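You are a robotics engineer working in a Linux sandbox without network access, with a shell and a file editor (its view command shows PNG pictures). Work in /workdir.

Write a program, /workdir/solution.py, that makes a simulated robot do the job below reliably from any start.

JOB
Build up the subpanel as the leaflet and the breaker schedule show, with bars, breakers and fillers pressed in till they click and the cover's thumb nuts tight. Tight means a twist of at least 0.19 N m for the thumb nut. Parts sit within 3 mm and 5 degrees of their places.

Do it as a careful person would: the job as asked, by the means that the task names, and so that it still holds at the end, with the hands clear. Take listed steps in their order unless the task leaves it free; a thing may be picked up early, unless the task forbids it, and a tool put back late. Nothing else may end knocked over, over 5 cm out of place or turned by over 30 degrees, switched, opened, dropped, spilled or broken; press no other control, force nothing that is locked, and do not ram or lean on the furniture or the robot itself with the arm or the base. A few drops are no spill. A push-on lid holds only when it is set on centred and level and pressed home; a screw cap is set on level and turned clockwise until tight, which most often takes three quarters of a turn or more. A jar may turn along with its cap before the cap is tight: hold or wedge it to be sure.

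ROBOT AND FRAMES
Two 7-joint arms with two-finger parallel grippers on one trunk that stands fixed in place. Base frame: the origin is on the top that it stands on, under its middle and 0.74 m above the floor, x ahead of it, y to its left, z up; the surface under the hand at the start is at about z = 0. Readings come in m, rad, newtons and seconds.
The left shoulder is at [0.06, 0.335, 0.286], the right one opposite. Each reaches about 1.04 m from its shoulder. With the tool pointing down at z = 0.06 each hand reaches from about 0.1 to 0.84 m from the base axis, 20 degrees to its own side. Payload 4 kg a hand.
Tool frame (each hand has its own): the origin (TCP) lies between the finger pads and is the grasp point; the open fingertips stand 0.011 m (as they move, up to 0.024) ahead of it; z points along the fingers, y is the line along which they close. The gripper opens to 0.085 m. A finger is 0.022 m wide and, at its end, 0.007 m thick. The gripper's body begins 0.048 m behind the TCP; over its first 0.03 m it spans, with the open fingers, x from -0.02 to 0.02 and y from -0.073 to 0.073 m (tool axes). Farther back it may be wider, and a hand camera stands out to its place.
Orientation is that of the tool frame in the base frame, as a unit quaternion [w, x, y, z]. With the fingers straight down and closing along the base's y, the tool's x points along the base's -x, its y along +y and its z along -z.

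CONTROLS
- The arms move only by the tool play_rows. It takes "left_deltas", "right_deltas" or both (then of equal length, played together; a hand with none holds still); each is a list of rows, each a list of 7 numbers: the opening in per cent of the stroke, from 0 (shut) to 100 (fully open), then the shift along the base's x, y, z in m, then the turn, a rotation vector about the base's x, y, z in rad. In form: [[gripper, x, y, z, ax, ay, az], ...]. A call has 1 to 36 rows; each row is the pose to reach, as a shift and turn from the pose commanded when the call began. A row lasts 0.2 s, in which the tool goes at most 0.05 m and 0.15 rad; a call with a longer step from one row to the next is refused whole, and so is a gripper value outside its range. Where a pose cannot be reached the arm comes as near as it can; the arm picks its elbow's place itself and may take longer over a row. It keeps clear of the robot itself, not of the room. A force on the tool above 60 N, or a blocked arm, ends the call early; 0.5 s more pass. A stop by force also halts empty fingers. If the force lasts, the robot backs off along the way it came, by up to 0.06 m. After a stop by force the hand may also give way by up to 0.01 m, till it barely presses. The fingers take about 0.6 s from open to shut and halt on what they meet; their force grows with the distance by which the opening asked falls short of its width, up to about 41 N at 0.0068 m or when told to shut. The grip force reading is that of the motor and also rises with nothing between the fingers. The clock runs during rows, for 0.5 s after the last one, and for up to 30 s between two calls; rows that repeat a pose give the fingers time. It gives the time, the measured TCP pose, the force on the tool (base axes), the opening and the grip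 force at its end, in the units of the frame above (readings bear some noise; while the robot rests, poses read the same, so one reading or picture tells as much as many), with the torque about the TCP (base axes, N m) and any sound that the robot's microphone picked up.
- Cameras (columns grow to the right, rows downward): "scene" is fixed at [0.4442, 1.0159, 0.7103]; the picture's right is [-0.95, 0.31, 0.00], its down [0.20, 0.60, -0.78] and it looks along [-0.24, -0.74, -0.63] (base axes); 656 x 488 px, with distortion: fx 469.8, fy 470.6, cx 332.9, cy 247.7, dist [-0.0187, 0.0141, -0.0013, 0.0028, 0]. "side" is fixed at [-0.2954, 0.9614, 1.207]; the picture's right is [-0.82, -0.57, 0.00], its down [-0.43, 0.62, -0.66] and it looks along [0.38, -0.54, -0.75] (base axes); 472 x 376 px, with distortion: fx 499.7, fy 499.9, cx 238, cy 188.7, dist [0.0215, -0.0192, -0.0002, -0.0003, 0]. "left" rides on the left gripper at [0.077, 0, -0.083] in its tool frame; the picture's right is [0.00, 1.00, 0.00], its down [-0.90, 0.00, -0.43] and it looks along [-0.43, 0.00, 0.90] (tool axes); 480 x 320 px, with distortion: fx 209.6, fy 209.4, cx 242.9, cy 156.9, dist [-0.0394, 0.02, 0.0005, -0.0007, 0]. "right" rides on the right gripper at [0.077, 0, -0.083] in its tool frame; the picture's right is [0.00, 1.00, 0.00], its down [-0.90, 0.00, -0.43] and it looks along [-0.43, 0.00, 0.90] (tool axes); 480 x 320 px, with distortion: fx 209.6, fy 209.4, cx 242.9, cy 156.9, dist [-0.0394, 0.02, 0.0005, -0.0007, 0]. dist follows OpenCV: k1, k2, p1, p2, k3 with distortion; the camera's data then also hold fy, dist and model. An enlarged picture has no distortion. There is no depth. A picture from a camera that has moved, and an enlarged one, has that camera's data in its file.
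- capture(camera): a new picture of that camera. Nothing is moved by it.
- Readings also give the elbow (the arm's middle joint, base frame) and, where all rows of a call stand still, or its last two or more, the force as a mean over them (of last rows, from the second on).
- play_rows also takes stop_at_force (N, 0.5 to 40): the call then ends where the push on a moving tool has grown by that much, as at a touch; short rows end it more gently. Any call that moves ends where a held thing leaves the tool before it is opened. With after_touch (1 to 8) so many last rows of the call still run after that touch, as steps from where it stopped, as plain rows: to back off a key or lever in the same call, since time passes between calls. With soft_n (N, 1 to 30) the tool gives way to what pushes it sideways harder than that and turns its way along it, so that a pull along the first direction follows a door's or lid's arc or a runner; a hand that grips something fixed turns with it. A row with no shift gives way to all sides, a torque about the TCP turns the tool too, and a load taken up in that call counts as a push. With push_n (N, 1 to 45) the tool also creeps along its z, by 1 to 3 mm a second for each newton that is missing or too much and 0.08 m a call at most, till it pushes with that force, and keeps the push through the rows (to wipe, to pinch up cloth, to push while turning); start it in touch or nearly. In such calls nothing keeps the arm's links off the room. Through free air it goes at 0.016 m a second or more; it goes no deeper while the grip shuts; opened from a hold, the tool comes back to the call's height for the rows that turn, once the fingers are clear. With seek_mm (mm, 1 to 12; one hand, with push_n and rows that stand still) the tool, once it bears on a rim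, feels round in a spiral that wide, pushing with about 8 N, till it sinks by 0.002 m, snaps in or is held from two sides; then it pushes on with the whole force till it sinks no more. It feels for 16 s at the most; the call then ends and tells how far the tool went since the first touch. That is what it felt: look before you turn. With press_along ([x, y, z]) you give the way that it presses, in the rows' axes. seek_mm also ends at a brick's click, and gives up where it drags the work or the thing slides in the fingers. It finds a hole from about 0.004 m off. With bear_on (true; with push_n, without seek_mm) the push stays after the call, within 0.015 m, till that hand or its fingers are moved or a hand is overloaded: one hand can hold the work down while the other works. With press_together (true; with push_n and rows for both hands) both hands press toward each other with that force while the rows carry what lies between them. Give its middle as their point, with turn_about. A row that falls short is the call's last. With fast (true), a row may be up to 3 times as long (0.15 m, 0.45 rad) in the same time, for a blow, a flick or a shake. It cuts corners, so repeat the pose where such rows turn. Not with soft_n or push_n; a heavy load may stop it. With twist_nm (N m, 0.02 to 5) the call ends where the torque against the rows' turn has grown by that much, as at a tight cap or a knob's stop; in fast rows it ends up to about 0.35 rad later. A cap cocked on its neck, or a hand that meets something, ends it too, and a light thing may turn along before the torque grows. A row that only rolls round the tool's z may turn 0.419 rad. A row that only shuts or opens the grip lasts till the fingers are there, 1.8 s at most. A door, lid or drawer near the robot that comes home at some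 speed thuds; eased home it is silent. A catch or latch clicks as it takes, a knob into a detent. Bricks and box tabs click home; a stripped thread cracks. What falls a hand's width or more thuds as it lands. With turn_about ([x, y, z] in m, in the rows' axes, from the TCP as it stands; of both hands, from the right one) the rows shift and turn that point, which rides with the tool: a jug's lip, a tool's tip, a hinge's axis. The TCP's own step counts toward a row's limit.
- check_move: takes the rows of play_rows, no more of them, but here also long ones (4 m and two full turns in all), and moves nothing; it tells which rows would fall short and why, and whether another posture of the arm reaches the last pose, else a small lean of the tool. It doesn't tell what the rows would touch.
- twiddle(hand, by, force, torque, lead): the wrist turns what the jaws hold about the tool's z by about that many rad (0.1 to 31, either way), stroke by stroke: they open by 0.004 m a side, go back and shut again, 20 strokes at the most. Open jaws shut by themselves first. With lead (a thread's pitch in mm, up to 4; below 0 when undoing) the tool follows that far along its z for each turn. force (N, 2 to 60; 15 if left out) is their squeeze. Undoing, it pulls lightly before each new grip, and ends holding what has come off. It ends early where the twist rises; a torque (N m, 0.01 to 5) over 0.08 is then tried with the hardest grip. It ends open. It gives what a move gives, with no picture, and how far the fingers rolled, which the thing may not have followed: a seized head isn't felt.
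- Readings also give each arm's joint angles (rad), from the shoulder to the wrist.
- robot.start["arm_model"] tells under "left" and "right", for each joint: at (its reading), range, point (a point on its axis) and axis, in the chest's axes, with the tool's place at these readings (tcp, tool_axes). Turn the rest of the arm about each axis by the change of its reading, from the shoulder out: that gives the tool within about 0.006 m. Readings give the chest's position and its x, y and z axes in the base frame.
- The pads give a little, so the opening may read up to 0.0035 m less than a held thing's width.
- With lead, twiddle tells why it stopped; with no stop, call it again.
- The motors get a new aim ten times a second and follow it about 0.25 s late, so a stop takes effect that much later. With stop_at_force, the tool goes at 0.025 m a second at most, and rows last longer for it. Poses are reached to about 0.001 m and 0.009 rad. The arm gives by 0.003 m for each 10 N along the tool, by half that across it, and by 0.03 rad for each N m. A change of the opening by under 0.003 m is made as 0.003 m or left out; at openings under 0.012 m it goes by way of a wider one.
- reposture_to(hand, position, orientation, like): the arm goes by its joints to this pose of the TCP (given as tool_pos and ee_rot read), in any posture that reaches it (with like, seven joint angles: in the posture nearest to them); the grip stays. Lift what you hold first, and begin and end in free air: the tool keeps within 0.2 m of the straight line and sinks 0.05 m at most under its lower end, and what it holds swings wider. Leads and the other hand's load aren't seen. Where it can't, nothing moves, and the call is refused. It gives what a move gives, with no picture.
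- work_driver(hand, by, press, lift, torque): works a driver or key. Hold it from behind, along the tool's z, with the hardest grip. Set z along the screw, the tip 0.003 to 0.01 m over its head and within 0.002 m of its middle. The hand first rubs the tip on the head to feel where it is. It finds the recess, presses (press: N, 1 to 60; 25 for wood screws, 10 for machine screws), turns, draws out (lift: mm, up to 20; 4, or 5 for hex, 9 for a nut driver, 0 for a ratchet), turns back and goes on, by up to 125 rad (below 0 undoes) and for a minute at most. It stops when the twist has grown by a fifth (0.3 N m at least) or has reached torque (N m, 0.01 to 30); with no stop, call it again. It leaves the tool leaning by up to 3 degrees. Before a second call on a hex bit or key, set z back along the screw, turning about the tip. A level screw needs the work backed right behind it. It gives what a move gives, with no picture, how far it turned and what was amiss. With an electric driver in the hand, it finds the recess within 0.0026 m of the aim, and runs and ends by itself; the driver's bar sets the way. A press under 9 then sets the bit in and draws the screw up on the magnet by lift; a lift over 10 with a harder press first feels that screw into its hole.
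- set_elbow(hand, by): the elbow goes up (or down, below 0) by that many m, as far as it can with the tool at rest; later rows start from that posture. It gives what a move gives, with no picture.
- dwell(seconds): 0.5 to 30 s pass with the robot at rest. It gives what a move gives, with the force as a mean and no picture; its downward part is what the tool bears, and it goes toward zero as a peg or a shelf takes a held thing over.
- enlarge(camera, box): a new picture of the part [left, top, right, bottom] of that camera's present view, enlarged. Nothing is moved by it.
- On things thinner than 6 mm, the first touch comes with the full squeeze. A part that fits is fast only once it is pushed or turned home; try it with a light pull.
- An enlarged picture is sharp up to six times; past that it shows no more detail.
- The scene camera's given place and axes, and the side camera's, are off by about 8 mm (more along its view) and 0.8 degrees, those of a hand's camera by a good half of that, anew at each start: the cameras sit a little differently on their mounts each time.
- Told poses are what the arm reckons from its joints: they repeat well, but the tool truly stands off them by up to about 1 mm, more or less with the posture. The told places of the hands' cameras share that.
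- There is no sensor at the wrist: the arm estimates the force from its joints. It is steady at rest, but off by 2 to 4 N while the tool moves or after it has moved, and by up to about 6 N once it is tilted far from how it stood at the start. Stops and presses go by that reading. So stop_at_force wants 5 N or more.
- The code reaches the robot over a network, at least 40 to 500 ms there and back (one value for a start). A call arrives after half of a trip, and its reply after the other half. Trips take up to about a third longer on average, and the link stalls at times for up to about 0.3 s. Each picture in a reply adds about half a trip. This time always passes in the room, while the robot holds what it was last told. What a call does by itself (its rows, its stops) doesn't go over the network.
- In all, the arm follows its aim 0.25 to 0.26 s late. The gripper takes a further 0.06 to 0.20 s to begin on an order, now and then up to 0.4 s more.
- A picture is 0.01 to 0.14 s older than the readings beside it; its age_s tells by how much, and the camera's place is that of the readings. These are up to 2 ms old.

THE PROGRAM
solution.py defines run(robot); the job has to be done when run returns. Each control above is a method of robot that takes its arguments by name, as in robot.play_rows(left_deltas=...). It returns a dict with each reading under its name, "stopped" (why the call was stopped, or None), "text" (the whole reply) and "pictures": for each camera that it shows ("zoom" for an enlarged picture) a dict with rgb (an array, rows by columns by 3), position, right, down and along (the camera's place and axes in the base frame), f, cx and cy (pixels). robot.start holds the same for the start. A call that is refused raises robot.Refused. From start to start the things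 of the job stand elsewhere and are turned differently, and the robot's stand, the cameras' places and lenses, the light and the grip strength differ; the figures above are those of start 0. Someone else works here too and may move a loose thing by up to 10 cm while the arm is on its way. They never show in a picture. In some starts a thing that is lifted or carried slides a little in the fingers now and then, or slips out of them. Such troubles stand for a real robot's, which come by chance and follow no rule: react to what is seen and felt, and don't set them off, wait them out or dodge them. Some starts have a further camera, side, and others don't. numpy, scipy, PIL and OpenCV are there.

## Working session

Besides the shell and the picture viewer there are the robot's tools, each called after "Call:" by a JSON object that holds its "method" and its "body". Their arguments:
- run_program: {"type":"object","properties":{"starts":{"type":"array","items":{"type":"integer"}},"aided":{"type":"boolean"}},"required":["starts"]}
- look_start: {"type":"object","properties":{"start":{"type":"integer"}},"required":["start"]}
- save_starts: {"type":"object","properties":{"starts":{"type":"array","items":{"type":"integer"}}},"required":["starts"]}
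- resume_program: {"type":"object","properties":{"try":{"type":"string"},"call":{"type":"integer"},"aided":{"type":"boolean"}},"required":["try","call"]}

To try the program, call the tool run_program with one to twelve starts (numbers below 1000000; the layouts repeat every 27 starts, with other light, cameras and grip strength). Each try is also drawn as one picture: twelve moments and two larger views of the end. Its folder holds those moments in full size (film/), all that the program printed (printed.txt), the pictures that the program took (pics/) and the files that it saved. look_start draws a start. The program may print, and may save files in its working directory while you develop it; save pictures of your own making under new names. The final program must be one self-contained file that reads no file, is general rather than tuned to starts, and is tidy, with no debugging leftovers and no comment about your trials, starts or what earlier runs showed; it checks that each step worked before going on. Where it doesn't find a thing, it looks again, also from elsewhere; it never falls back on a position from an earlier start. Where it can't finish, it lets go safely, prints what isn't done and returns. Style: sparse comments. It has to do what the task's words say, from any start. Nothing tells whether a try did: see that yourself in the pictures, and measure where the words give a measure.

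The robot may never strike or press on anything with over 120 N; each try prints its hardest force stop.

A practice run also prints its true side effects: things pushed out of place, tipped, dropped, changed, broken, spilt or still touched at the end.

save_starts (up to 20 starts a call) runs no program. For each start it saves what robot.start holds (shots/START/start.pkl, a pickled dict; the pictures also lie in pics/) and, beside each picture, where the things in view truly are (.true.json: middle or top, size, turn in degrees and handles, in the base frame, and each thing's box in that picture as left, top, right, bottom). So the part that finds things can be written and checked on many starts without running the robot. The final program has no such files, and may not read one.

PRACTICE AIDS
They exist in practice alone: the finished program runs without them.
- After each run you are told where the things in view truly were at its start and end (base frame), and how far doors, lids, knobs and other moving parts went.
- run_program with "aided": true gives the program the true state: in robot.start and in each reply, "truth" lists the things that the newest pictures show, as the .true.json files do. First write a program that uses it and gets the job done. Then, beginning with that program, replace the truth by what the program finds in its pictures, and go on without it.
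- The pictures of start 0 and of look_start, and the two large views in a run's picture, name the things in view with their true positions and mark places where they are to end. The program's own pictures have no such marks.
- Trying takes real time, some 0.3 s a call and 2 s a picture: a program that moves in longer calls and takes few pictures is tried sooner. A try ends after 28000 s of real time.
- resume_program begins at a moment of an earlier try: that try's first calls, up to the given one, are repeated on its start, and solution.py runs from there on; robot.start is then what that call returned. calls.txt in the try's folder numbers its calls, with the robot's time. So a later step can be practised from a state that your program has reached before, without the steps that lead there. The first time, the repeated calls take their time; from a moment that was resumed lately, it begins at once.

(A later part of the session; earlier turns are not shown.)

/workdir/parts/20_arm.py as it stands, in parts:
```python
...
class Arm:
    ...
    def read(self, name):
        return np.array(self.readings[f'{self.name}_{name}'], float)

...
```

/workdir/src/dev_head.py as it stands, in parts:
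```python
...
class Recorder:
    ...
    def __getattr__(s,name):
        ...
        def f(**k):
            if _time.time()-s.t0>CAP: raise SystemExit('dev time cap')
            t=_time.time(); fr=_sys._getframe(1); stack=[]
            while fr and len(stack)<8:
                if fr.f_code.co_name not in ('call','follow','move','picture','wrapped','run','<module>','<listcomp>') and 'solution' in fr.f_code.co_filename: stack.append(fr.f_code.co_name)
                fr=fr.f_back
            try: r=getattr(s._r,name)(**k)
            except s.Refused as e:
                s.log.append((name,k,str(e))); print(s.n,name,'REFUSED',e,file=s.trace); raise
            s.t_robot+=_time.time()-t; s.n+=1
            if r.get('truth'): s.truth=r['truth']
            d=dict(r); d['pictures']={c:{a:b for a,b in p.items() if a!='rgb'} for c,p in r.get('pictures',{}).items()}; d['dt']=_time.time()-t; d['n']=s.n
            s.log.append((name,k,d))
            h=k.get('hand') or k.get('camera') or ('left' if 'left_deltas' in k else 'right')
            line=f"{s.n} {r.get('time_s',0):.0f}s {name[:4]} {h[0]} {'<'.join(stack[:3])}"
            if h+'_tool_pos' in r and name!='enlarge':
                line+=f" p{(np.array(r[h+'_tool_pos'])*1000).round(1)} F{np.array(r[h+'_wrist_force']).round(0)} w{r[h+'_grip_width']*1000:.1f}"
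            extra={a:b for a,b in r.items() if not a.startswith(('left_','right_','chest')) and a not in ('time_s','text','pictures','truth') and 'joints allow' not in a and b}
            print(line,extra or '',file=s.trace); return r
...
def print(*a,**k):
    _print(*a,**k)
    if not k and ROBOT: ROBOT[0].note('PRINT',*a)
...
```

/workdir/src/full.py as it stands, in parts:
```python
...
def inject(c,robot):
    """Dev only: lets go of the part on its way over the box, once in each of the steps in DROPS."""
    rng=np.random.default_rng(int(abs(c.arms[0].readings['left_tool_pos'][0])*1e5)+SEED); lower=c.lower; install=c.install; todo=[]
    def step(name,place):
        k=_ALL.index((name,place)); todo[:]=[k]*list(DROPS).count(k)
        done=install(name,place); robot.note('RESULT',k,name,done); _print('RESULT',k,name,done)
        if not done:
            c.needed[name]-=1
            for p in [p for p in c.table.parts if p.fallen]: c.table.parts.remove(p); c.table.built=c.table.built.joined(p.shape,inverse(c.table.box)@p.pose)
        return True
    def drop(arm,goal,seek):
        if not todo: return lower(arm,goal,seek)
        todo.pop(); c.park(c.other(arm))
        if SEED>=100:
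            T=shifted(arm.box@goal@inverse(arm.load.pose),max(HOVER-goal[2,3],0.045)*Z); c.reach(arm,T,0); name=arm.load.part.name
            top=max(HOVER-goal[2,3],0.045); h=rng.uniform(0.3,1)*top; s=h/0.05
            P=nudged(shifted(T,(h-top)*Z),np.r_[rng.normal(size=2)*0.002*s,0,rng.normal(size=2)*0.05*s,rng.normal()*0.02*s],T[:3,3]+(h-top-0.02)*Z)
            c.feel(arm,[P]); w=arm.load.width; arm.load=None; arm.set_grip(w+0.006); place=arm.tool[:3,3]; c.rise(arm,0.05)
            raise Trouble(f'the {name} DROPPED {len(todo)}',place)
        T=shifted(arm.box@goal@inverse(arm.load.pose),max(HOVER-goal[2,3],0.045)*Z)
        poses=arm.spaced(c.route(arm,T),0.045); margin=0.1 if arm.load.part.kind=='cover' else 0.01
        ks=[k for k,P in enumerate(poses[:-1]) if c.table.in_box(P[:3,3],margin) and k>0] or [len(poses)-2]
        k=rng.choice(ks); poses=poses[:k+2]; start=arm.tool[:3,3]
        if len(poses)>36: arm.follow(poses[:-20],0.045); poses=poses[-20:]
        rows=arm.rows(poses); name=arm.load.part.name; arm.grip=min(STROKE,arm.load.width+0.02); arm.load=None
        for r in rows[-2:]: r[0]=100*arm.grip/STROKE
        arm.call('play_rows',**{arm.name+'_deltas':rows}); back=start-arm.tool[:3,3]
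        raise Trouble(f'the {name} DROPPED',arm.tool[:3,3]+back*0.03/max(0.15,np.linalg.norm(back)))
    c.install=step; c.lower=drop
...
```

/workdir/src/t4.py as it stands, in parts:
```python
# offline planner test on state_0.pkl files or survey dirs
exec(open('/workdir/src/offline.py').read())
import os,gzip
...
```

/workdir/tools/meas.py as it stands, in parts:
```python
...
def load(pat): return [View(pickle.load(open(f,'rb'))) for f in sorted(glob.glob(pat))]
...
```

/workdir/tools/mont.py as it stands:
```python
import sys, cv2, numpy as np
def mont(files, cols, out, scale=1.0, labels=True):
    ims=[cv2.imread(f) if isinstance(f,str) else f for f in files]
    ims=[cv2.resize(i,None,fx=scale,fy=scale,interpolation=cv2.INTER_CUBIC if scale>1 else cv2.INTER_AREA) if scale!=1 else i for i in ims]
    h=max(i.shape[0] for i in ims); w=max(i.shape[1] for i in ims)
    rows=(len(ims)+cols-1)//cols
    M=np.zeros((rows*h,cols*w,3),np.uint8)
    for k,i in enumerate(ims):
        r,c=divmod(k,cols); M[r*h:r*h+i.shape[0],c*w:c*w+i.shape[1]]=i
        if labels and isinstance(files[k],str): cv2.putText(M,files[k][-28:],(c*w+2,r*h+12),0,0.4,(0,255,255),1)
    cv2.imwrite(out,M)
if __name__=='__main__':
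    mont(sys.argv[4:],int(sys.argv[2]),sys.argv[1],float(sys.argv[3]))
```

```bash
cd /workdir; cat g.sh tr.sh; ./tr.sh 034_start150 "STEP 12" 0 75 | cut -c1-230
```

```text
#!/bin/bash
grep -E "choose|PRINT|stock|sight |fallen|STEP|RESULT|inspect |lower F" /workdir/runs/$1/trace.txt | grep -v " enla " | sed -n "${2:-1,60}p" | sed 's/  */ /g; s/array(//; s/Trouble with the [^:]*://' | cut -c1-${3:-170}
#!/bin/bash
# tr.sh run pattern before after
grep -v "chec . can_follow\|enla . \|park<travel" /workdir/runs/$1/trace.txt | grep -m${5:-1} -B$3 -A$4 "$2" | sed "s/; the commanded pose.*//; s/{'stopped': .stopped in//; s/the force on the tool changed by as much as was asked/TOUCH/; s/  */ /g" | cut -c1-190
 STEP 12 cover
613 1276s play r travel<view_from<look p[ 314.1 -248.9 306. ] F[-1. -0. 0.] w46.0 
614 1277s play r set_grip<view_from<look p[ 314.1 -248.9 306. ] F[-1. -0. 0.] w85.2 
 choose ('cover', array([0.43, 0.02, 0.01]), 'seat', 'right')
616 1283s play r travel<reach<bring p[ 320.1 -281.6 136.1] F[-1. 0. 0.] w85.2 
 box moved [ 0.4 -0. 0.2 -0. -0. 0. ] support 0.66
619 1292s play r travel<reach<pick p[428.9 20.1 130.3] F[-1. -1. -1.] w33.6 
 sight cover [ 1. -1. -0.5 0. 0. 0.2] score 1.82 true-est [-0.7 1. 1. ] z0.016 tilt 0 yaw 93.0
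622 1294s play r pick<bring<install p[431.7 19.3 101.1] F[-1. 0. 0.] w33.6 
623 1298s play r feel<pick<bring p[430.3 19.1 30.9] F[-1. -0. -1.] w33.6 
624 1299s play r set_grip<close<pick p[430.2 19.2 30.9] F[-2. 0. -1.] w23.6 
625 1301s play r rise<pick<bring p[430.4 18. 131. ] F[-1. 0. -5.] w23.6 
626 1306s play r travel<reach<lower p[ 320. -280.6 135.8] F[-1. -1. -5.] w23.6 
 load moved [ 1.1 0.7 -0.1 0. -0.1 0.2] True true-est [-0.7 1.4 1. ] z0.121 tilt 0 yaw -90.0
629 1308s play r lower<seat<bring p[ 320.3 -280.8 136.9] F[-2. -1. -5.] w23.6 
630 1310s play r feel<lower<seat p[ 320. -281.4 98.4] F[-2. -1. -4.] w23.6 
631 1312s play r feel<lower<seat p[ 319.5 -280.5 92. ] F[-1. -1. -2.] w23.6 
 lower True gap 0.5
632 1313s play r set_grip<let_go<seat p[ 319.4 -280.8 90.9] F[-1. -1. 0.] w30.4 
633 1315s play r rise<seat<bring p[ 319.4 -280.4 191.4] F[-1. -0. -1.] w30.4 
 inspect True cover [-0.4 -0.3 0.2 -0.1 0.1 0. ] support 0.81 | seat true-est [-0.4 1.5 1.4] z0.077 tilt 0 yaw -90.0
 STATE 13 at call 634
 STEP 13 filler
635 1321s play r travel<view_from<look p[ 313.8 -249.1 306.2] F[-1. -0. -2.] w30.4 
636 1323s play r set_grip<view_from<look p[ 313.9 -248.4 305.9] F[-1. 0. -2.] w85.2 
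 choose ('filler', array([ 0.39, -0.67, 0.01]), 'seat', 'right')
638 1330s play r travel<reach<pick p[ 393.4 -672.3 131.7] F[-1. -0. -1.] w39.6 
639 1332s play r travel<reach<pick p[ 393.5 -672.3 239.6] F[-1. -0. -0.] w39.6 
640 1336s repo r reposture<travel<reach p[ 393.9 -671.9 239.6] F[-1. -1. -2.] w39.6 
641 1338s play r travel<reach<pick p[ 394.6 -671.8 132.8] F[-1. -1. 0.] w39.6 
 sight filler [-0.3 0.7 -0.5 0. -0. 0. ] score 1.49 true-est [-0. 2.3 1.4] z0.012 tilt 0 yaw 144.0
644 1340s play r pick<bring<install p[ 393.8 -671.4 101.7] F[-1. -0. 0.] w39.6 
645 1344s play r feel<pick<bring p[ 393.9 -671.8 31.4] F[-1. 0. -1.] w39.6 
646 1345s play r set_grip<close<pick p[ 394. -671.1 31.8] F[-1. 1. -1.] w30.0 
647 1346s play r rise<pick<bring p[ 393.9 -671. 131.7] F[-2. 0. -2.] w30.0 
648 1350s play r travel<reach<lower p[ 360.2 -345.6 133.9] F[-0. -0. -1.] w30.0 
 load moved [ 0.7 -0.1 -3.2 -0. 0.1 0. ] True true-est [-0. -0.8 -3.3] z0.113 tilt 0 yaw -90.0
 box moved [-0.2 0.3 0.5 0. -0. 0. ] support 0.68
652 1354s play r lower<seat<bring p[ 359.2 -345.5 130.6] F[-0. 0. -2.] w30.0 
653 1357s play r feel<lower<seat p[ 359.8 -345.8 95.8] F[-2. 0. -0.] w30.0 row 8 (right hand): TOUCH
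 lower False gap 9.7
654 1359s play r feel<seat<bring p[ 359.8 -345.3 125.8] F[-1. -0. -1.] w30.0 
655 1360s play r travel<reach<lower p[ 359.6 -345.8 130.7] F[-1. -0. -1.] w30.0 
 load moved [-0.6 -0.2 -0. -0. 0. 0. ] True true-est [-0.3 -0. -2.1] z0.111 tilt 0 yaw -90.0
 box moved [-0.1 -0.3 -0. 0. -0. 0. ] support 0.69
659 1364s play r lower<seat<bring p[ 359.5 -345.9 131. ] F[-0. -0. -1.] w30.0 
660 1366s play r feel<lower<seat p[ 359.8 -344. 93.4] F[-1. 0. 0.] w30.0 
661 1368s play r feel<lower<seat p[ 359.6 -344. 91.9] F[-2. 0. 2.] w30.0 row 4 (right hand): TOUCH
662 1375s play r press<lower<seat p[ 357.1 -340.8 92. ] F[ 1. 0. -1.] w30.0 row 9 (right hand): it sank and bears again, or is held from two sides
 lower False gap 5.9
663 1377s play r feel<seat<bring p[ 356.7 -341. 121.7] F[-1. -1. -1.] w30.0 {'heard': 'snap, snap'}
664 1378s play r travel<reach<lower p[ 359.6 -343.9 131.3] F[-1. 0. -1.] w30.0 
 load moved [-0.3 0.5 -0.1 -0. 0. -0. ] True true-est [ 0.2 -0.5 -2.9] z0.111 tilt 0 yaw -90.0
 box moved [-0.4 -0. 0.5 0. 0. -0.1] support 0.54
668 1381s play r lower<seat<bring p[ 359.2 -346.3 131.4] F[-0. 0. -2.] w30.0 
669 1384s play r feel<lower<seat p[ 358.8 -343.5 93.9] F[-1. 4. 1.] w30.0 
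670 1385s play r feel<lower<seat p[ 359.2 -344.1 92. ] F[-1. 0. 0.] w30.0 row 4 (right hand): TOUCH
671 1393s play r press<lower<seat p[ 360. -342.5 92.2] F[-2. 0. -0.] w30.0 row 9 (right hand): it sank and bears again, or is held from two sides
 lower False gap 5.8
672 1395s play r feel<seat<bring p[ 360.3 -342.7 121.9] F[-0. -1. -1.] w30.0 
 PRINT Trouble with the filler: the filler does not go into its seat
673 1400s play r travel<reach<set_down p[ 394.7 -672.4 127.6] F[-1. 1. 0.] w30.0 
 load moved [ 1.3 -0.2 1.1 0. -0. -0.1] True true-est [-1.3 1.8 -1. ] z0.108 tilt 0 yaw 144.0
676 1401s play r set_down<put_down<free_hands p[ 393.3 -670.9 99.6] F[-1. 1. -2.] w30.0 
677 1405s play r feel<set_down<put_down p[ 393. -670.3 32.4] F[-2. 1. -1.] w30.0 
678 1406s play r feel<set_down<put_down p[ 393.7 -670.7 31.7] F[-3. 2. 5.] w30.0 
679 1407s play r set_grip<let_go<set_down p[ 393.9 -671. 31.7] F[-2. -0. -1.] w35.5 
680 1409s play r rise<set_down<put_down p[ 393.7 -670.7 129.1] F[-0. 1. -2.] w35.5 
 choose ('filler', array([ 0.39, -0.67, 0.01]), 'seat', 'right')
681 1410s play r travel<reach<pick p[ 394.3 -671.6 132. ] F[-1. -0. -1.] w38.9 
 sight filler [-0.9 -0.3 -0.5 0. 0. -0.3] score 1.54 true-est [0.9 1.6 1.2] z0.012 tilt 0 yaw 144.0
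684 1412s play r pick<bring<install p[ 392.9 -671.3 100.3] F[-0. -1. 0.] w38.9 
685 1416s play r feel<pick<bring p[ 393.3 -671.8 32.7] F[-0. -0. -1.] w38.9 
686 1417s play r set_grip<close<pick p[ 393.3 -671.8 32.9] F[-0. -0. -0.] w30.0 
687 1419s play r rise<pick<bring p[ 393.1 -672.1 133.2] F[-1. -0. -1.] w30.0 
688 1423s play r travel<reach<lower p[ 358.6 -344.7 135.9] F[-0. -1. -1.] w30.0 
```

```bash
cd /workdir; ./tr.sh 034_start143 "STEP 16" 0 150 | cut -c1-200 | grep -v "enla\|travel<view_from"
```

```text
 STEP 16 thumb nut
895 2280s play r set_grip<view_from<look p[ 313. -246.2 306.7] F[1. 0. 0.] w85.1 
 choose there is no way to take the thumb nut
 PRINT Trouble with the thumb nut: there is no way to take the thumb nut
899 2297s repo r reposture<travel<park p[ 118.1 -654.4 299.6] F[-1. 2. -0.] w85.1 
902 2308s play l set_grip<view_from<look p[ 168.9 -208.1 317.5] F[ 0. 0. -0.] w84.7 
 stock missing {} [('th', 124, -290, 8, 1.8)]
 choose there is no way to take the thumb nut
 PRINT Trouble with the thumb nut: there is no way to take the thumb nut
 stock missing {} [('th', 124, -290, 8, 1.76)]
 choose there is no way to take the thumb nut
 PRINT Trouble with the thumb nut: there is no way to take the thumb nut
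 stock missing {} [('th', 124, -290, 8, 1.75)]
 choose ('thumb nut', array([ 0.12, -0.29, 0.01]), 'drag', 'left')
914 2356s play l travel<reach<drag p[ 126. -280.8 140.6] F[ 0. 1. -2.] w0.0 
 sight thumb nut [-0.4 -0.2 -0. -0. -0. -0. ] score 1.75 true-est [-0.7 1.4 0.3] z0.008 tilt 0 yaw -103.0
917 2359s play l drag<bring<install p[ 125.9 -281.8 110.2] F[1. 0. 1.] w0.0 
918 2363s play l feel<drag<bring p[ 126. -281.1 44.2] F[ 1. -0. 1.] w0.0 
919 2364s play l feel<drag<bring p[ 125.5 -282. 41.5] F[ 1. -0. 1.] w0.0 
920 2367s play l drag<bring<install p[ 133.3 -255.6 32.6] F[-1. -4. 6.] w0.0 
921 2368s play l rise<drag<bring p[ 133.2 -252.6 128.1] F[ 0. 0. -2.] w0.0 
 choose ('thumb nut', array([ 0.13, -0.26, 0.01]), 'set down', 'left')
922 2374s play l travel<reach<pick p[ 131.7 -251. 128.5] F[-1. 2. 2.] w34.8 
923 2376s play l travel<reach<pick p[ 131.7 -251.5 240.6] F[1. 1. 1.] w34.8 
924 2380s repo l reposture<travel<reach p[ 130.9 -251.3 240.1] F[ 0. 0. -2.] w34.8 
925 2381s play l travel<reach<pick p[ 132.2 -251.3 129.3] F[-0. 2. 0.] w34.8 
 sight thumb nut [0. 0. 0. 0. 0. 0.] the thumb nut is not where it was true-est [ -8.5 -28.6 0.3] z0.008 tilt 0 yaw -103.0
 PRINT Trouble with the thumb nut: the thumb nut is not where it was
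929 2386s play l set_grip<view_from<look p[ 176.9 -181.3 316.2] F[ 0. -1. -1.] w85.1 
 stock missing {} [('th', 123, -290, 8, 1.77)]
 choose there is no way to take the thumb nut
 PRINT Trouble with the thumb nut: there is no way to take the thumb nut
 stock missing {} [('th', 123, -291, 8, 1.78)]
 choose there is no way to take the thumb nut
 PRINT Trouble with the thumb nut: there is no way to take the thumb nut
937 2422s play l travel<park p[117.6 654.7 299.9] F[ 2. -0. -1.] w85.1 
938 2424s play l travel<park p[117.7 654.7 299.9] F[ 2. 0. -1.] w85.1 
939 2428s repo l reposture<travel<park p[117.6 654.9 300.1] F[-0. 0. -2.] w85.1 
940 2429s play l travel<park p[117.2 655. 299.9] F[ 0. -0. -1.] w85.1 
 PRINT Not done: thumb nut
 cpu 282
 real 2365 1518
```

```bash
cd /workdir; ./tr.sh 034_start143 "STEP 15" 0 120 | cut -c1-200 | grep -v "travel<view_from\|set_grip<view" | head -90; grep -n "chec" runs/034_start143/trace.txt | tail -12 | cut -c1-300
```

```text
 STEP 15 thumb nut
 stock missing {} [('th', 298, -514, 7, 1.53)]
 choose ('thumb nut', array([ 0.12, -0.28, 0.01]), 'set down', 'left')
806 1875s play l travel<reach<pick p[ 126.9 -275.2 215.4] F[ 1. -1. 1.] w34.4 {'left hand out of reach, approached as far as the arm can': 'row 29 (row 29: the arm would meet the other arm; 
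807 1876s play l travel<reach<pick p[ 126.9 -275. 240.4] F[-0. -1. -2.] w34.4 
808 1879s repo l reposture<travel<reach p[ 127.2 -274.8 240. ] F[-2. 1. -2.] w34.4 
809 1880s play l travel<reach<pick p[ 127.6 -274.8 212. ] F[-0. -0. 0.] w34.4 {'left hand out of reach, approached as far as the arm can': 'row 1 (row 1: the arm would meet the other arm; sh
 PRINT Trouble with the thumb nut: a pose is out of the left arm's reach
 choose ('thumb nut', array([ 0.12, -0.28, 0.01]), 'set down', 'left')
810 1885s play l travel<reach<pick p[ 125.1 -273. 204.5] F[-1. -0. -1.] w34.4 {'left hand out of reach, approached as far as the arm can': 'row 7 (row 7: the arm would meet the other arm; sh
811 1886s play l travel<reach<pick p[ 124.8 -272.6 240.2] F[ 0. -1. -1.] w34.4 
812 1888s repo l reposture<travel<reach p[ 124.7 -272.6 240.1] F[ 0. -0. -1.] w34.4 
813 1889s play l travel<reach<pick p[ 125. -273.4 207.2] F[-0. 0. -0.] w34.4 {'left hand out of reach, approached as far as the arm can': 'row 1 (row 1: the arm would meet the other arm; sho
 PRINT Trouble with the thumb nut: a pose is out of the left arm's reach
 choose ('thumb nut', array([ 0.12, -0.28, 0.01]), 'drag', 'left')
814 1894s play l travel<reach<drag p[ 122.6 -268. 139.9] F[-1. 1. 2.] w0.0 
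 sight thumb nut [ 0.7 -1.4 -0. 0. -0. -0. ] score 1.73 true-est [-0.7 1.5 0.7] z0.008 tilt 0 yaw -100.0
817 1897s play l drag<bring<install p[ 124.6 -269.5 109.2] F[-1. 2. -0.] w0.0 
818 1900s play l feel<drag<bring p[ 123.9 -270.1 44.6] F[-0. 2. 1.] w0.0 
819 1902s play l feel<drag<bring p[ 124.1 -269.8 41. ] F[-0. 2. 2.] w0.0 
820 1904s play l drag<bring<install p[ 146.3 -256.1 28.9] F[-7. -4. 5.] w0.0 
821 1906s play l rise<drag<bring p[ 149.8 -254.1 127.3] F[-0. 1. -1.] w0.0 
 choose ('thumb nut', array([ 0.15, -0.27, 0.01]), 'set down', 'left')
822 1915s play l travel<reach<pick p[ 148.7 -259. 128.5] F[ 1. -1. -1.] w34.8 
 sight thumb nut [0. 0. 0. 0. 0. 0.] the thumb nut is not where it was true-est [-25.7 -18.5 0.7] z0.008 tilt 0 yaw -103.0
 PRINT Trouble with the thumb nut: the thumb nut is not where it was
 stock missing {} [('th', 123, -282, 8, 1.7)]
 choose ('thumb nut', array([ 0.12, -0.28, 0.01]), 'drag', 'left')
834 1957s play l travel<reach<drag p[ 134.8 -264. 239.2] F[ 0. 0. -0.] w0.0 {'left hand out of reach, approached as far as the arm can': 'row 26 (row 26: the arm would meet the other arm; sh
835 1958s play l travel<reach<drag p[ 133.8 -263.7 240.2] F[ 0. 0. -1.] w0.0 
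835 reposture_to REFUSED it found no way there; nothing moved
836 1960s play l travel<reach<drag p[ 125.9 -268.5 138.3] F[ 1. -1. -0.] w0.0 
 sight thumb nut [ 1.1 -2.5 0.1 -0. -0. 0. ] score 1.70 true-est [-0.8 1.2 0.2] z0.008 tilt 0 yaw -103.0
839 1963s play l drag<bring<install p[ 127.2 -271.6 109.1] F[-1. 0. 0.] w0.0 
840 1967s play l feel<drag<bring p[ 126.5 -271.7 41.7] F[1. 1. 1.] w0.0 
841 1968s play l feel<drag<bring p[ 127. -271.4 39.4] F[1. 1. 1.] w0.0 
842 1971s play l drag<bring<install p[ 148.1 -259.1 22.6] F[-7. -0. 10.] w0.0 
843 1973s play l rise<drag<bring p[ 153. -256.4 117.3] F[-1. 0. -1.] w0.0 
 choose ('thumb nut', array([ 0.15, -0.27, 0.01]), 'set down', 'left')
844 1978s play l travel<reach<pick p[ 155. -271.7 128.2] F[-0. -0. -0.] w34.8 
 sight thumb nut [0. 0. 0. 0. 0. 0.] the thumb nut is not where it was true-est [-26.8 -19.8 0.2] z0.008 tilt 0 yaw -103.0
 PRINT Trouble with the thumb nut: the thumb nut is not where it was
 stock missing {} [('th', 123, -288, 8, 1.71)]
 choose ('thumb nut', array([ 0.12, -0.29, 0.01]), 'set down', 'left')
853 2018s play l travel<reach<pick p[ 135.6 -284. 222. ] F[-0. 0. -1.] w46.0 {'left hand out of reach, approached as far as the arm can': 'row 28 (row 28: the arm would meet the other arm; s
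854 2019s play l travel<reach<pick p[ 135.6 -283.8 239.8] F[-0. 0. -0.] w46.0 
855 2021s repo l reposture<travel<reach p[ 135.3 -284.6 239.5] F[-0. 0. -1.] w46.0 
856 2022s play l travel<reach<pick p[ 135.1 -283.9 224. ] F[-1. 1. -1.] w46.0 {'left hand out of reach, approached as far as the arm can': 'row 1 (row 1: the arm would meet the other arm; sh
 PRINT Trouble with the thumb nut: a pose is out of the left arm's reach
 choose ('thumb nut', array([ 0.3 , -0.51, 0.01]), 'seat', 'right')
859 2039s repo l reposture<travel<park p[117.4 654.9 300.2] F[ 1. -1. 1.] w46.0 
861 2044s play r travel<reach<pick p[ 297.9 -513.6 128.3] F[-0. 1. -2.] w34.4 
 sight thumb nut [-0.7 -0.7 -0.3 0. 0. -0. ] score 1.59 true-est [-174.2 225.5 0.9] z0.008 tilt 0 yaw -103.0
864 2047s play r pick<bring<install p[ 297.2 -514.9 98.4] F[1. 0. 2.] w34.4 
865 2051s play r feel<pick<bring p[ 296.8 -514.2 28.2] F[1. 0. 2.] w34.4 
866 2053s play r set_grip<close<pick p[ 297. -514.3 28.4] F[2. 0. 2.] w26.0 
867 2054s play r rise<pick<bring p[ 296.9 -514.2 128.6] F[1. 3. 0.] w26.0 
868 2057s play r travel<reach<lower p[ 319.7 -157.7 137.5] F[2. 0. 1.] w26.0 
 load moved [-0.8 -0.4 0.4 0. 0.2 -0. ] True true-est [-197.4 -130.4 -108. ] z0.008 tilt 0 yaw -103.0
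 box moved [-0. -0.4 0.6 -0. 0. -0.6] support 0.65
872 2062s play r lower<seat<bring p[ 319.7 -158.4 137.1] F[3. 2. 1.] w26.0 
873 2065s play r feel<lower<seat p[ 320. -157.4 100.5] F[-1. 1. 2.] w26.0 
874 2067s play r feel<lower<seat p[ 319.3 -158.4 98.3] F[-2. 1. 4.] w25.6 row 4 (right hand): TOUCH
 lower True gap 5.3
875 2132s twid r screw_on<seat<bring p[ 320.1 -158.3 96.5] F[ 0. 1. -0.] w39.1 {'fingers rolled': 17.977, 'strokes': 6}
876 2133s play r set_grip<screw_on<seat p[ 320. -158.3 96.5] F[ 0. 1. -0.] w34.4 
877 2135s play r rise<screw_on<seat p[ 319.7 -158.6 141.3] F[2. 2. 1.] w34.4 
878 2136s play r travel<reach<screw_on p[ 319.4 -159. 239.4] F[ 0. 2. -0.] w34.4 
879 2152s repo r reposture<travel<reach p[ 319.3 -159.3 240.1] F[2. 1. 1.] w34.4 
880 2153s play r travel<reach<screw_on p[ 319.2 -158.4 140.4] F[0. 1. 2.] w34.4 
882 2156s play r feel<screw_on<seat p[ 320. -157.7 95.5] F[0. 2. 1.] w34.4 
883 2222s twid r screw_on<seat<bring p[ 319.7 -158.2 92.5] F[1. 2. 0.] w37.2 {'fingers rolled': 17.977, 'strokes': 6}
884 2223s play r set_grip<screw_on<seat p[ 319.7 -158.2 92.4] F[1. 2. 0.] w34.4 
885 2224s play r rise<screw_on<seat p[ 319.7 -157.9 137.2] F[-0. 1. 0.] w34.4 
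886 2226s play r travel<reach<screw_on p[ 319.9 -157.2 240. ] F[-0. 1. 1.] w34.4 
887 2241s repo r reposture<travel<reach p[ 320.1 -158.4 239.5] F[0. 2. 2.] w34.4 
888 2243s play r travel<reach<screw_on p[ 318.9 -158.7 138.9] F[1. 3. 1.] w34.4 
890 2246s play r feel<screw_on<seat p[ 319.6 -158.2 91.9] F[0. 2. 0.] w34.4 
891 2271s twid r screw_on<seat<bring p[ 320.5 -158. 91.6] F[1. 2. 1.] w36.5 {'stopped': 'the twist at the wrist rose to the torque asked for', 'fingers rolled': 2.374, 'strokes': 4}
892 2272s play r set_grip<screw_on<seat p[ 320.5 -158. 91.6] F[1. 2. 1.] w36.5 
893 2274s play r rise<seat<bring p[ 320.7 -158.5 191.8] F[1. 3. 0.] w36.5 
 STATE 16 at call 893
 STEP 16 thumb nut
 choose there is no way to take the thumb nut
 PRINT Trouble with the thumb nut: there is no way to take the thumb nut
899 2297s repo r reposture<travel<park p[ 118.1 -654.4 299.6] F[-1. 2. -0.] w85.1 
898:743 0s chec r can_follow<reach<pick 
908:752 0s chec r can_follow<reach<lower 
982:815 0s chec l can_follow<reach<drag 
992:823 0s chec l can_follow<reach<pick 
1011:837 0s chec l can_follow<reach<drag 
1021:845 0s chec l can_follow<reach<pick 
1044:862 0s chec r can_follow<reach<pick 
1052:869 0s chec r can_follow<reach<lower 
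1067:881 0s chec r can_follow<reach<screw_on 
1075:889 0s chec r can_follow<reach<screw_on 
1113:915 0s chec l can_follow<reach<drag 
1126:926 0s chec l can_follow<reach<pick 
```

View /workdir/runs/034_start143/film.png

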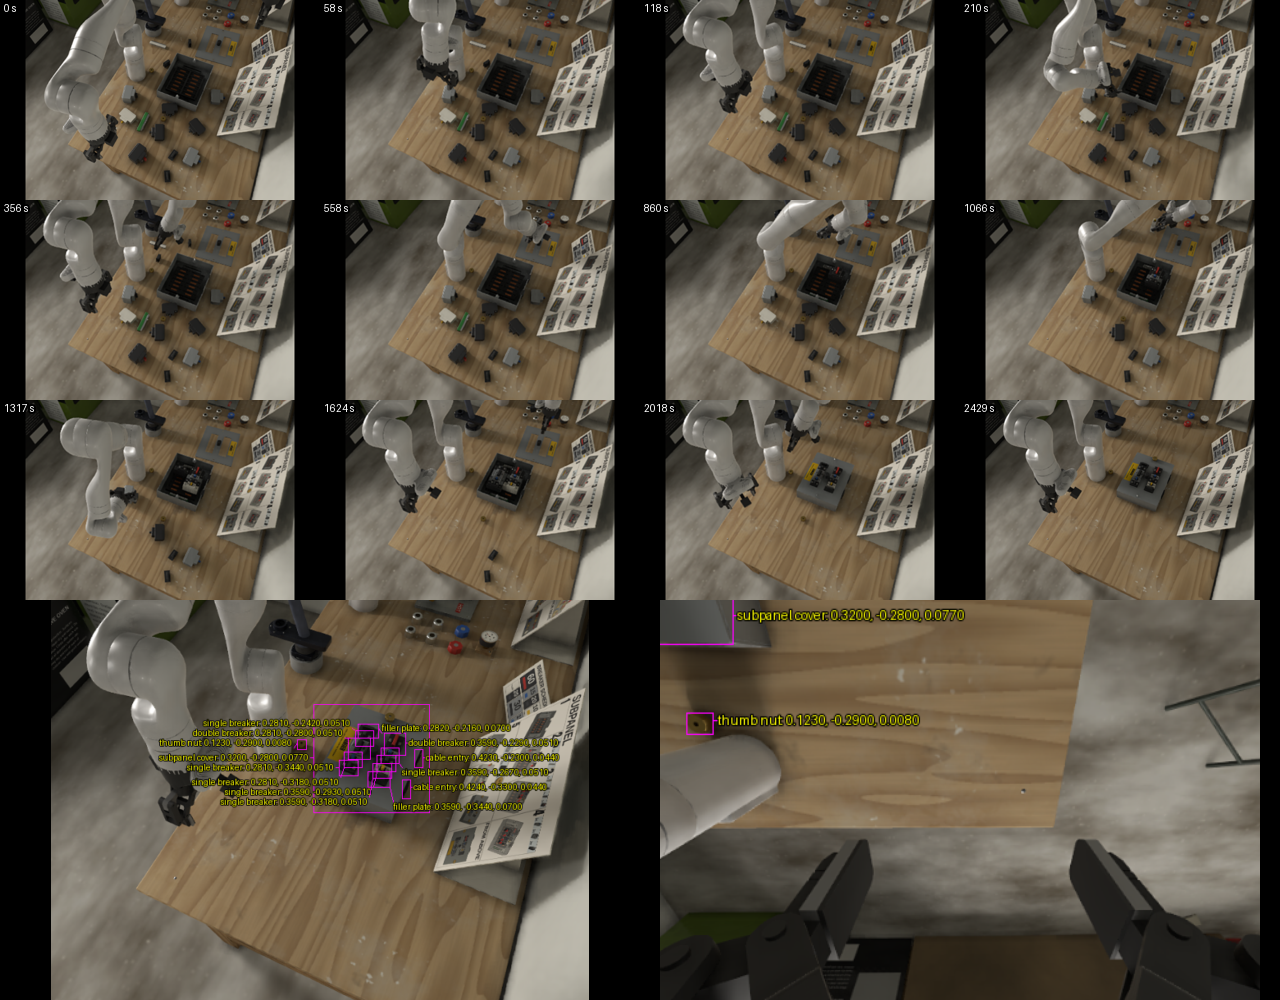

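```bash
cd /workdir; cat > src/t30.py <<'E'
import sys; args=sys.argv[1:]; sys.argv=sys.argv[:1]
exec(open('/workdir/src/offline.py').read())
import re
for f in sorted(glob.glob('runs/0[23]*/trace.txt')):
    if 'would meet' not in open(f).read(): continue
    try: log=pickle.load(open(f.replace('trace.txt','log.pkl'),'rb'))
    except Exception: continue
    for name,k,d in log:
        if name!='play_rows' or not isinstance(d,dict) or 'would meet' not in d['text']: continue
        h='left' if 'left_deltas' in k else 'right'; w,x,y,z=d[h+'_ee_rot']; R=Rotation.from_quat([x,y,z,w]).as_matrix(); p=np.array(d[h+'_tool_pos'])
        why=re.findall(r'would meet ([^;)]*)',d['text'])[0]; s=1 if h=='left' else -1
        if 'other' in why: s=-s
        sh=np.array([0.06,0.335*s,0.286]); loc=(sh-p)@R
        print(f[5:-10],d['n'],h[0],why,'p',(p*1000).round(),'z',R[:,2].round(2),'x',R[:,0].round(2),'shoulder in tool',(loc*1000).round())
E
OMP_NUM_THREADS=1 python3 src/t30.py | tail -70; grep -m1 "^806" runs/034_start143/trace.txt; cat src/t4.py
```

```text
020_start14 394 l the other arm p [ 257. -151.   53.] z [ 0.5   0.29 -0.82] x [0.71 0.41 0.57] shoulder in tool [ -82.   61. -342.]
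020_start14 395 l the other arm p [ 257. -151.   53.] z [ 0.49  0.29 -0.82] x [0.71 0.41 0.57] shoulder in tool [ -82.   60. -342.]
020_start15 311 l the robot's body p [ 178. -118.  241.] z [ 0.55  0.48 -0.68] x [ 0.82 -0.16  0.55] shoulder in tool [-144. -431.  122.]
023_start30 402 l the other arm p [ 354. -291.  250.] z [ 0.63  0.17 -0.76] x [ 0.63 -0.68  0.37] shoulder in tool [-142.  148. -218.]
023_start30 404 l the other arm p [ 354. -291.  250.] z [ 0.63  0.16 -0.76] x [ 0.63 -0.68  0.37] shoulder in tool [-141.  148. -219.]
023_start32 82 l the other arm p [ 171. -281.  190.] z [-0.34 -0.04 -0.94] x [-0.93 -0.11  0.34] shoulder in tool [143. -40. -50.]
023_start32 85 l the other arm p [ 172. -281.  189.] z [-0.34 -0.04 -0.94] x [-0.93 -0.1   0.34] shoulder in tool [143. -41. -52.]
023_start35 590 l the other arm p [ 126. -274.  218.] z [-0.24 -0.24 -0.94] x [ 0.66  0.67 -0.34] shoulder in tool [-107.   -5.  -33.]
023_start35 593 l the other arm p [ 125. -274.  221.] z [-0.24 -0.25 -0.94] x [ 0.66  0.67 -0.34] shoulder in tool [-106.   -3.  -31.]
023_start35 594 l the other arm p [ 127. -275.  249.] z [-0.27 -0.28 -0.92] x [ 0.95  0.08 -0.31] shoulder in tool [-79.  56.   1.]
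023_start35 597 l the other arm p [ 128. -271.  190.] z [-0.4  -0.41 -0.82] x [-0.58 -0.58  0.57] shoulder in tool [132.   3. -25.]
023_start35 598 l the other arm p [ 129. -272.  251.] z [-0.39 -0.35 -0.85] x [-0.19 -0.87  0.45] shoulder in tool [84. 50. 19.]
023_start35 601 l the other arm p [ 133. -275.  211.] z [-0.33 -0.09 -0.94] x [ 0.91  0.25 -0.34] shoulder in tool [-107.   38.  -41.]
023_start35 602 l the other arm p [ 125. -266.  218.] z [-0.09 -0.33 -0.94] x [ 0.24  0.91 -0.34] shoulder in tool [-102.  -45.  -35.]
023_start35 605 l the other arm p [ 124. -266.  221.] z [-0.09 -0.33 -0.94] x [ 0.24  0.91 -0.34] shoulder in tool [-100.  -45.  -33.]
023_start35 606 l the other arm p [ 124. -266.  288.] z [-0.09 -0.33 -0.94] x [ 0.24  0.91 -0.34] shoulder in tool [-77. -45.  30.]
023_start35 642 l the other arm p [ 126. -275.  217.] z [-0.28 -0.2  -0.94] x [ 0.77  0.54 -0.35] shoulder in tool [-106.   11.  -34.]
023_start35 645 l the other arm p [ 126. -275.  216.] z [-0.28 -0.2  -0.94] x [ 0.76  0.55 -0.34] shoulder in tool [-107.   10.  -36.]
023_start35 649 l the robot's body p [ 122. -268.  129.] z [ 0.03 -0.34 -0.94] x [-0.1   0.94 -0.34] shoulder in tool [ 516.   -2. -353.]
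023_start35 650 l the robot's body p [ 122. -267.  127.] z [ 0.03 -0.34 -0.94] x [-0.09  0.94 -0.34] shoulder in tool [ 515.   -2. -355.]
023_start35 653 l the other arm p [ 121. -268.  168.] z [ 0.03 -0.34 -0.94] x [-0.09  0.94 -0.34] shoulder in tool [-97. -68. -90.]
023_start35 654 l the other arm p [ 123. -266.  168.] z [ 0.03 -0.33 -0.94] x [-0.09  0.94 -0.34] shoulder in tool [-98. -69. -90.]
023_start35 655 l the other arm p [ 123. -266.  169.] z [ 0.03 -0.34 -0.94] x [-0.09  0.94 -0.34] shoulder in tool [-98. -70. -90.]
023_start35 656 l the other arm p [ 123. -266.  170.] z [ 0.03 -0.34 -0.94] x [-0.09  0.94 -0.34] shoulder in tool [-98. -69. -88.]
023_start35 657 l the other arm p [ 123. -266.  169.] z [ 0.03 -0.34 -0.94] x [-0.09  0.94 -0.34] shoulder in tool [-98. -70. -89.]
023_start35 658 l the other arm p [ 122. -266.  169.] z [ 0.03 -0.34 -0.94] x [-0.09  0.94 -0.34] shoulder in tool [-99. -69. -89.]
023_start35 659 l the other arm p [ 123. -266.  169.] z [ 0.03 -0.34 -0.94] x [-0.09  0.94 -0.34] shoulder in tool [-99. -69. -89.]
023_start35 660 l the other arm p [ 123. -266.  169.] z [ 0.03 -0.34 -0.94] x [-0.09  0.94 -0.34] shoulder in tool [-99. -69. -89.]
023_start45 204 l the other arm p [ 135. -190.  187.] z [-0.01 -0.   -1.  ] x [-0.51 -0.86  0.01] shoulder in tool [163.  -9. -98.]
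026_start35 734 l the other arm p [ 126. -275.  219.] z [-0.29 -0.17 -0.94] x [ 0.81  0.47 -0.34] shoulder in tool [-105.   19.  -33.]
026_start35 737 l the other arm p [ 126. -276.  220.] z [-0.3  -0.17 -0.94] x [ 0.81  0.47 -0.34] shoulder in tool [-104.   18.  -32.]
026_start35 738 l the other arm p [ 127. -274.  250.] z [-0.3  -0.23 -0.93] x [ 0.95  0.01 -0.31] shoulder in tool [-76.  62.   1.]
034_start143 806 l the other arm p [ 127. -275.  215.] z [-0.29 -0.16 -0.94] x [ 0.82  0.47 -0.34] shoulder in tool [-106.   18.  -37.]
034_start143 809 l the other arm p [ 128. -275.  212.] z [-0.3  -0.17 -0.94] x [ 0.81  0.47 -0.34] shoulder in tool [-109.   18.  -39.]
034_start143 810 l the other arm p [ 125. -273.  204.] z [-0.17 -0.29 -0.94] x [ 0.47  0.81 -0.34] shoulder in tool [-109.  -25.  -47.]
034_start143 813 l the other arm p [ 125. -273.  207.] z [-0.17 -0.3  -0.94] x [ 0.47  0.81 -0.34] shoulder in tool [-108.  -25.  -45.]
034_start143 834 l the other arm p [ 135. -264.  239.] z [-0.25 -0.43 -0.87] x [ 0.87 -0.5  -0.  ] shoulder in tool [-30. 109.   9.]
034_start143 853 l the other arm p [ 136. -284.  222.] z [-0.34 -0.04 -0.94] x [ 0.93  0.14 -0.34] shoulder in tool [-99.  39. -33.]
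034_start143 856 l the other arm p [ 135. -284.  224.] z [-0.34 -0.05 -0.94] x [ 0.93  0.14 -0.34] shoulder in tool [-98.  40. -30.]
034_start143 857 l the other arm p [ 136. -284.  288.] z [-0.34 -0.05 -0.94] x [ 0.93  0.13 -0.34] shoulder in tool [-76.  40.  30.]
034_start158 755 l the other arm p [ 192. -374.  256.] z [-0.19 -0.62 -0.76] x [-0.38 -0.67  0.64] shoulder in tool [ 42. 133. -22.]
034_start158 764 l the other arm p [ 170. -412.  232.] z [-0.21 -0.67 -0.71] x [-0.22 -0.68  0.7 ] shoulder in tool [  9. 128. -67.]
806 1875s play l travel<reach<pick p[ 126.9 -275.2  215.4] F[ 1. -1.  1.] w34.4 {'left hand out of reach, approached as far as the arm can': 'row 29 (row 29: the arm would meet the other arm; short by 0.043 m and 0.0 rad)'}
# offline planner test on state_0.pkl files or survey dirs
exec(open('/workdir/src/offline.py').read())
import os,gzip
class C: pass
def cell_of(d,k=0):
    c=C(); c.barred=[]
    if os.path.exists(d+f'/state_{k}.pkl'):
        st=pickle.load(gzip.open(d+f'/state_{k}.pkl')); c.arms=[]
        for x in st['arms']:
            a=Arm.__new__(Arm); vars(a).update(x); a.readings=st['readings']; a.load=None; c.arms.append(a)
        c.table=Table.__new__(Table); vars(c.table).update(st['table']); c.table.clutter=c.table.clutter.astype(np.float32); c.table.parts=[Part(*p) for p in st['parts']]; c.table.built=Shape.__new__(Shape); vars(c.table.built).update(st['built']); upgrade(c.table.built); c.needed=st['rest']['needed']
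    else:
        V,fa,st=load_run(d); c.arms=[Arm(Fake(st),n,st) for n in('left','right')]
        tb=c.table=Table(c.arms); tb.box=fa['right'].box; tb.parts=[Part(*a) for a in pickle.load(open(d+'/parts.pkl','rb'))]
        tb.map_clutter(V)
    if not hasattr(c.table,'area') or c.table.area.all(): c.table.mark_out()
    c.table.posts=[(p[0],p[-1]) for p in c.table.posts]; c.table.phantoms=getattr(c.table,'phantoms',[]); c.__class__=Builder
    return c
def dry(c,stop=None):
    tb=c.table; out=[]
    for k,(name,p) in enumerate(STEPS):
        if k==stop: break
        seat=pose(p=np.array(p)*MM); txt=name[:2]+':'
        for _ in range(9):
            try: part,P,act,mv=c.choose(name,seat)
            except Trouble as e: txt+='FAIL'; part=next((q for q in tb.parts if q.name==name),None); break
            txt+=('*' if part.name!=name else '')+mv.arm.name[0].upper()+('~' if mv.grasp.play>PLAY else '')+('' if part.kind not in BREAKERS or act=='seat' or mv.grasp.width==0.076 else str(round(mv.grasp.width*1000)))+{'seat':'s','pass':'p','set down':'d','drag':'g'}[act]
            if act=='pass':
                e,T,g=P.meeting(mv.arm,mv.grasp); act,mv=P.after_pass(c.other(mv.arm),g); txt+=act[2].replace('t','d').replace('a','s')
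            if act=='seat':
                lean=round(np.degrees(np.arccos(-mv.grasp.tool[2,2]))); txt+=str(lean or ''); break
            part.pose=mv.goal
        else: txt+='LOOP'
        if part in tb.parts: tb.parts.remove(part)
        tb.built=tb.built.joined(SHAPES[KINDS[name]],seat); out.append(txt)
    return out
if __name__=='__main__':
    for d in sys.argv[1:]:
        c=cell_of(d); t=time.time(); out=dry(c)
        print(d.split('start')[-1],(c.table.box[:2,3]*100).round(),'%ds'%(time.time()-t),*out)
```

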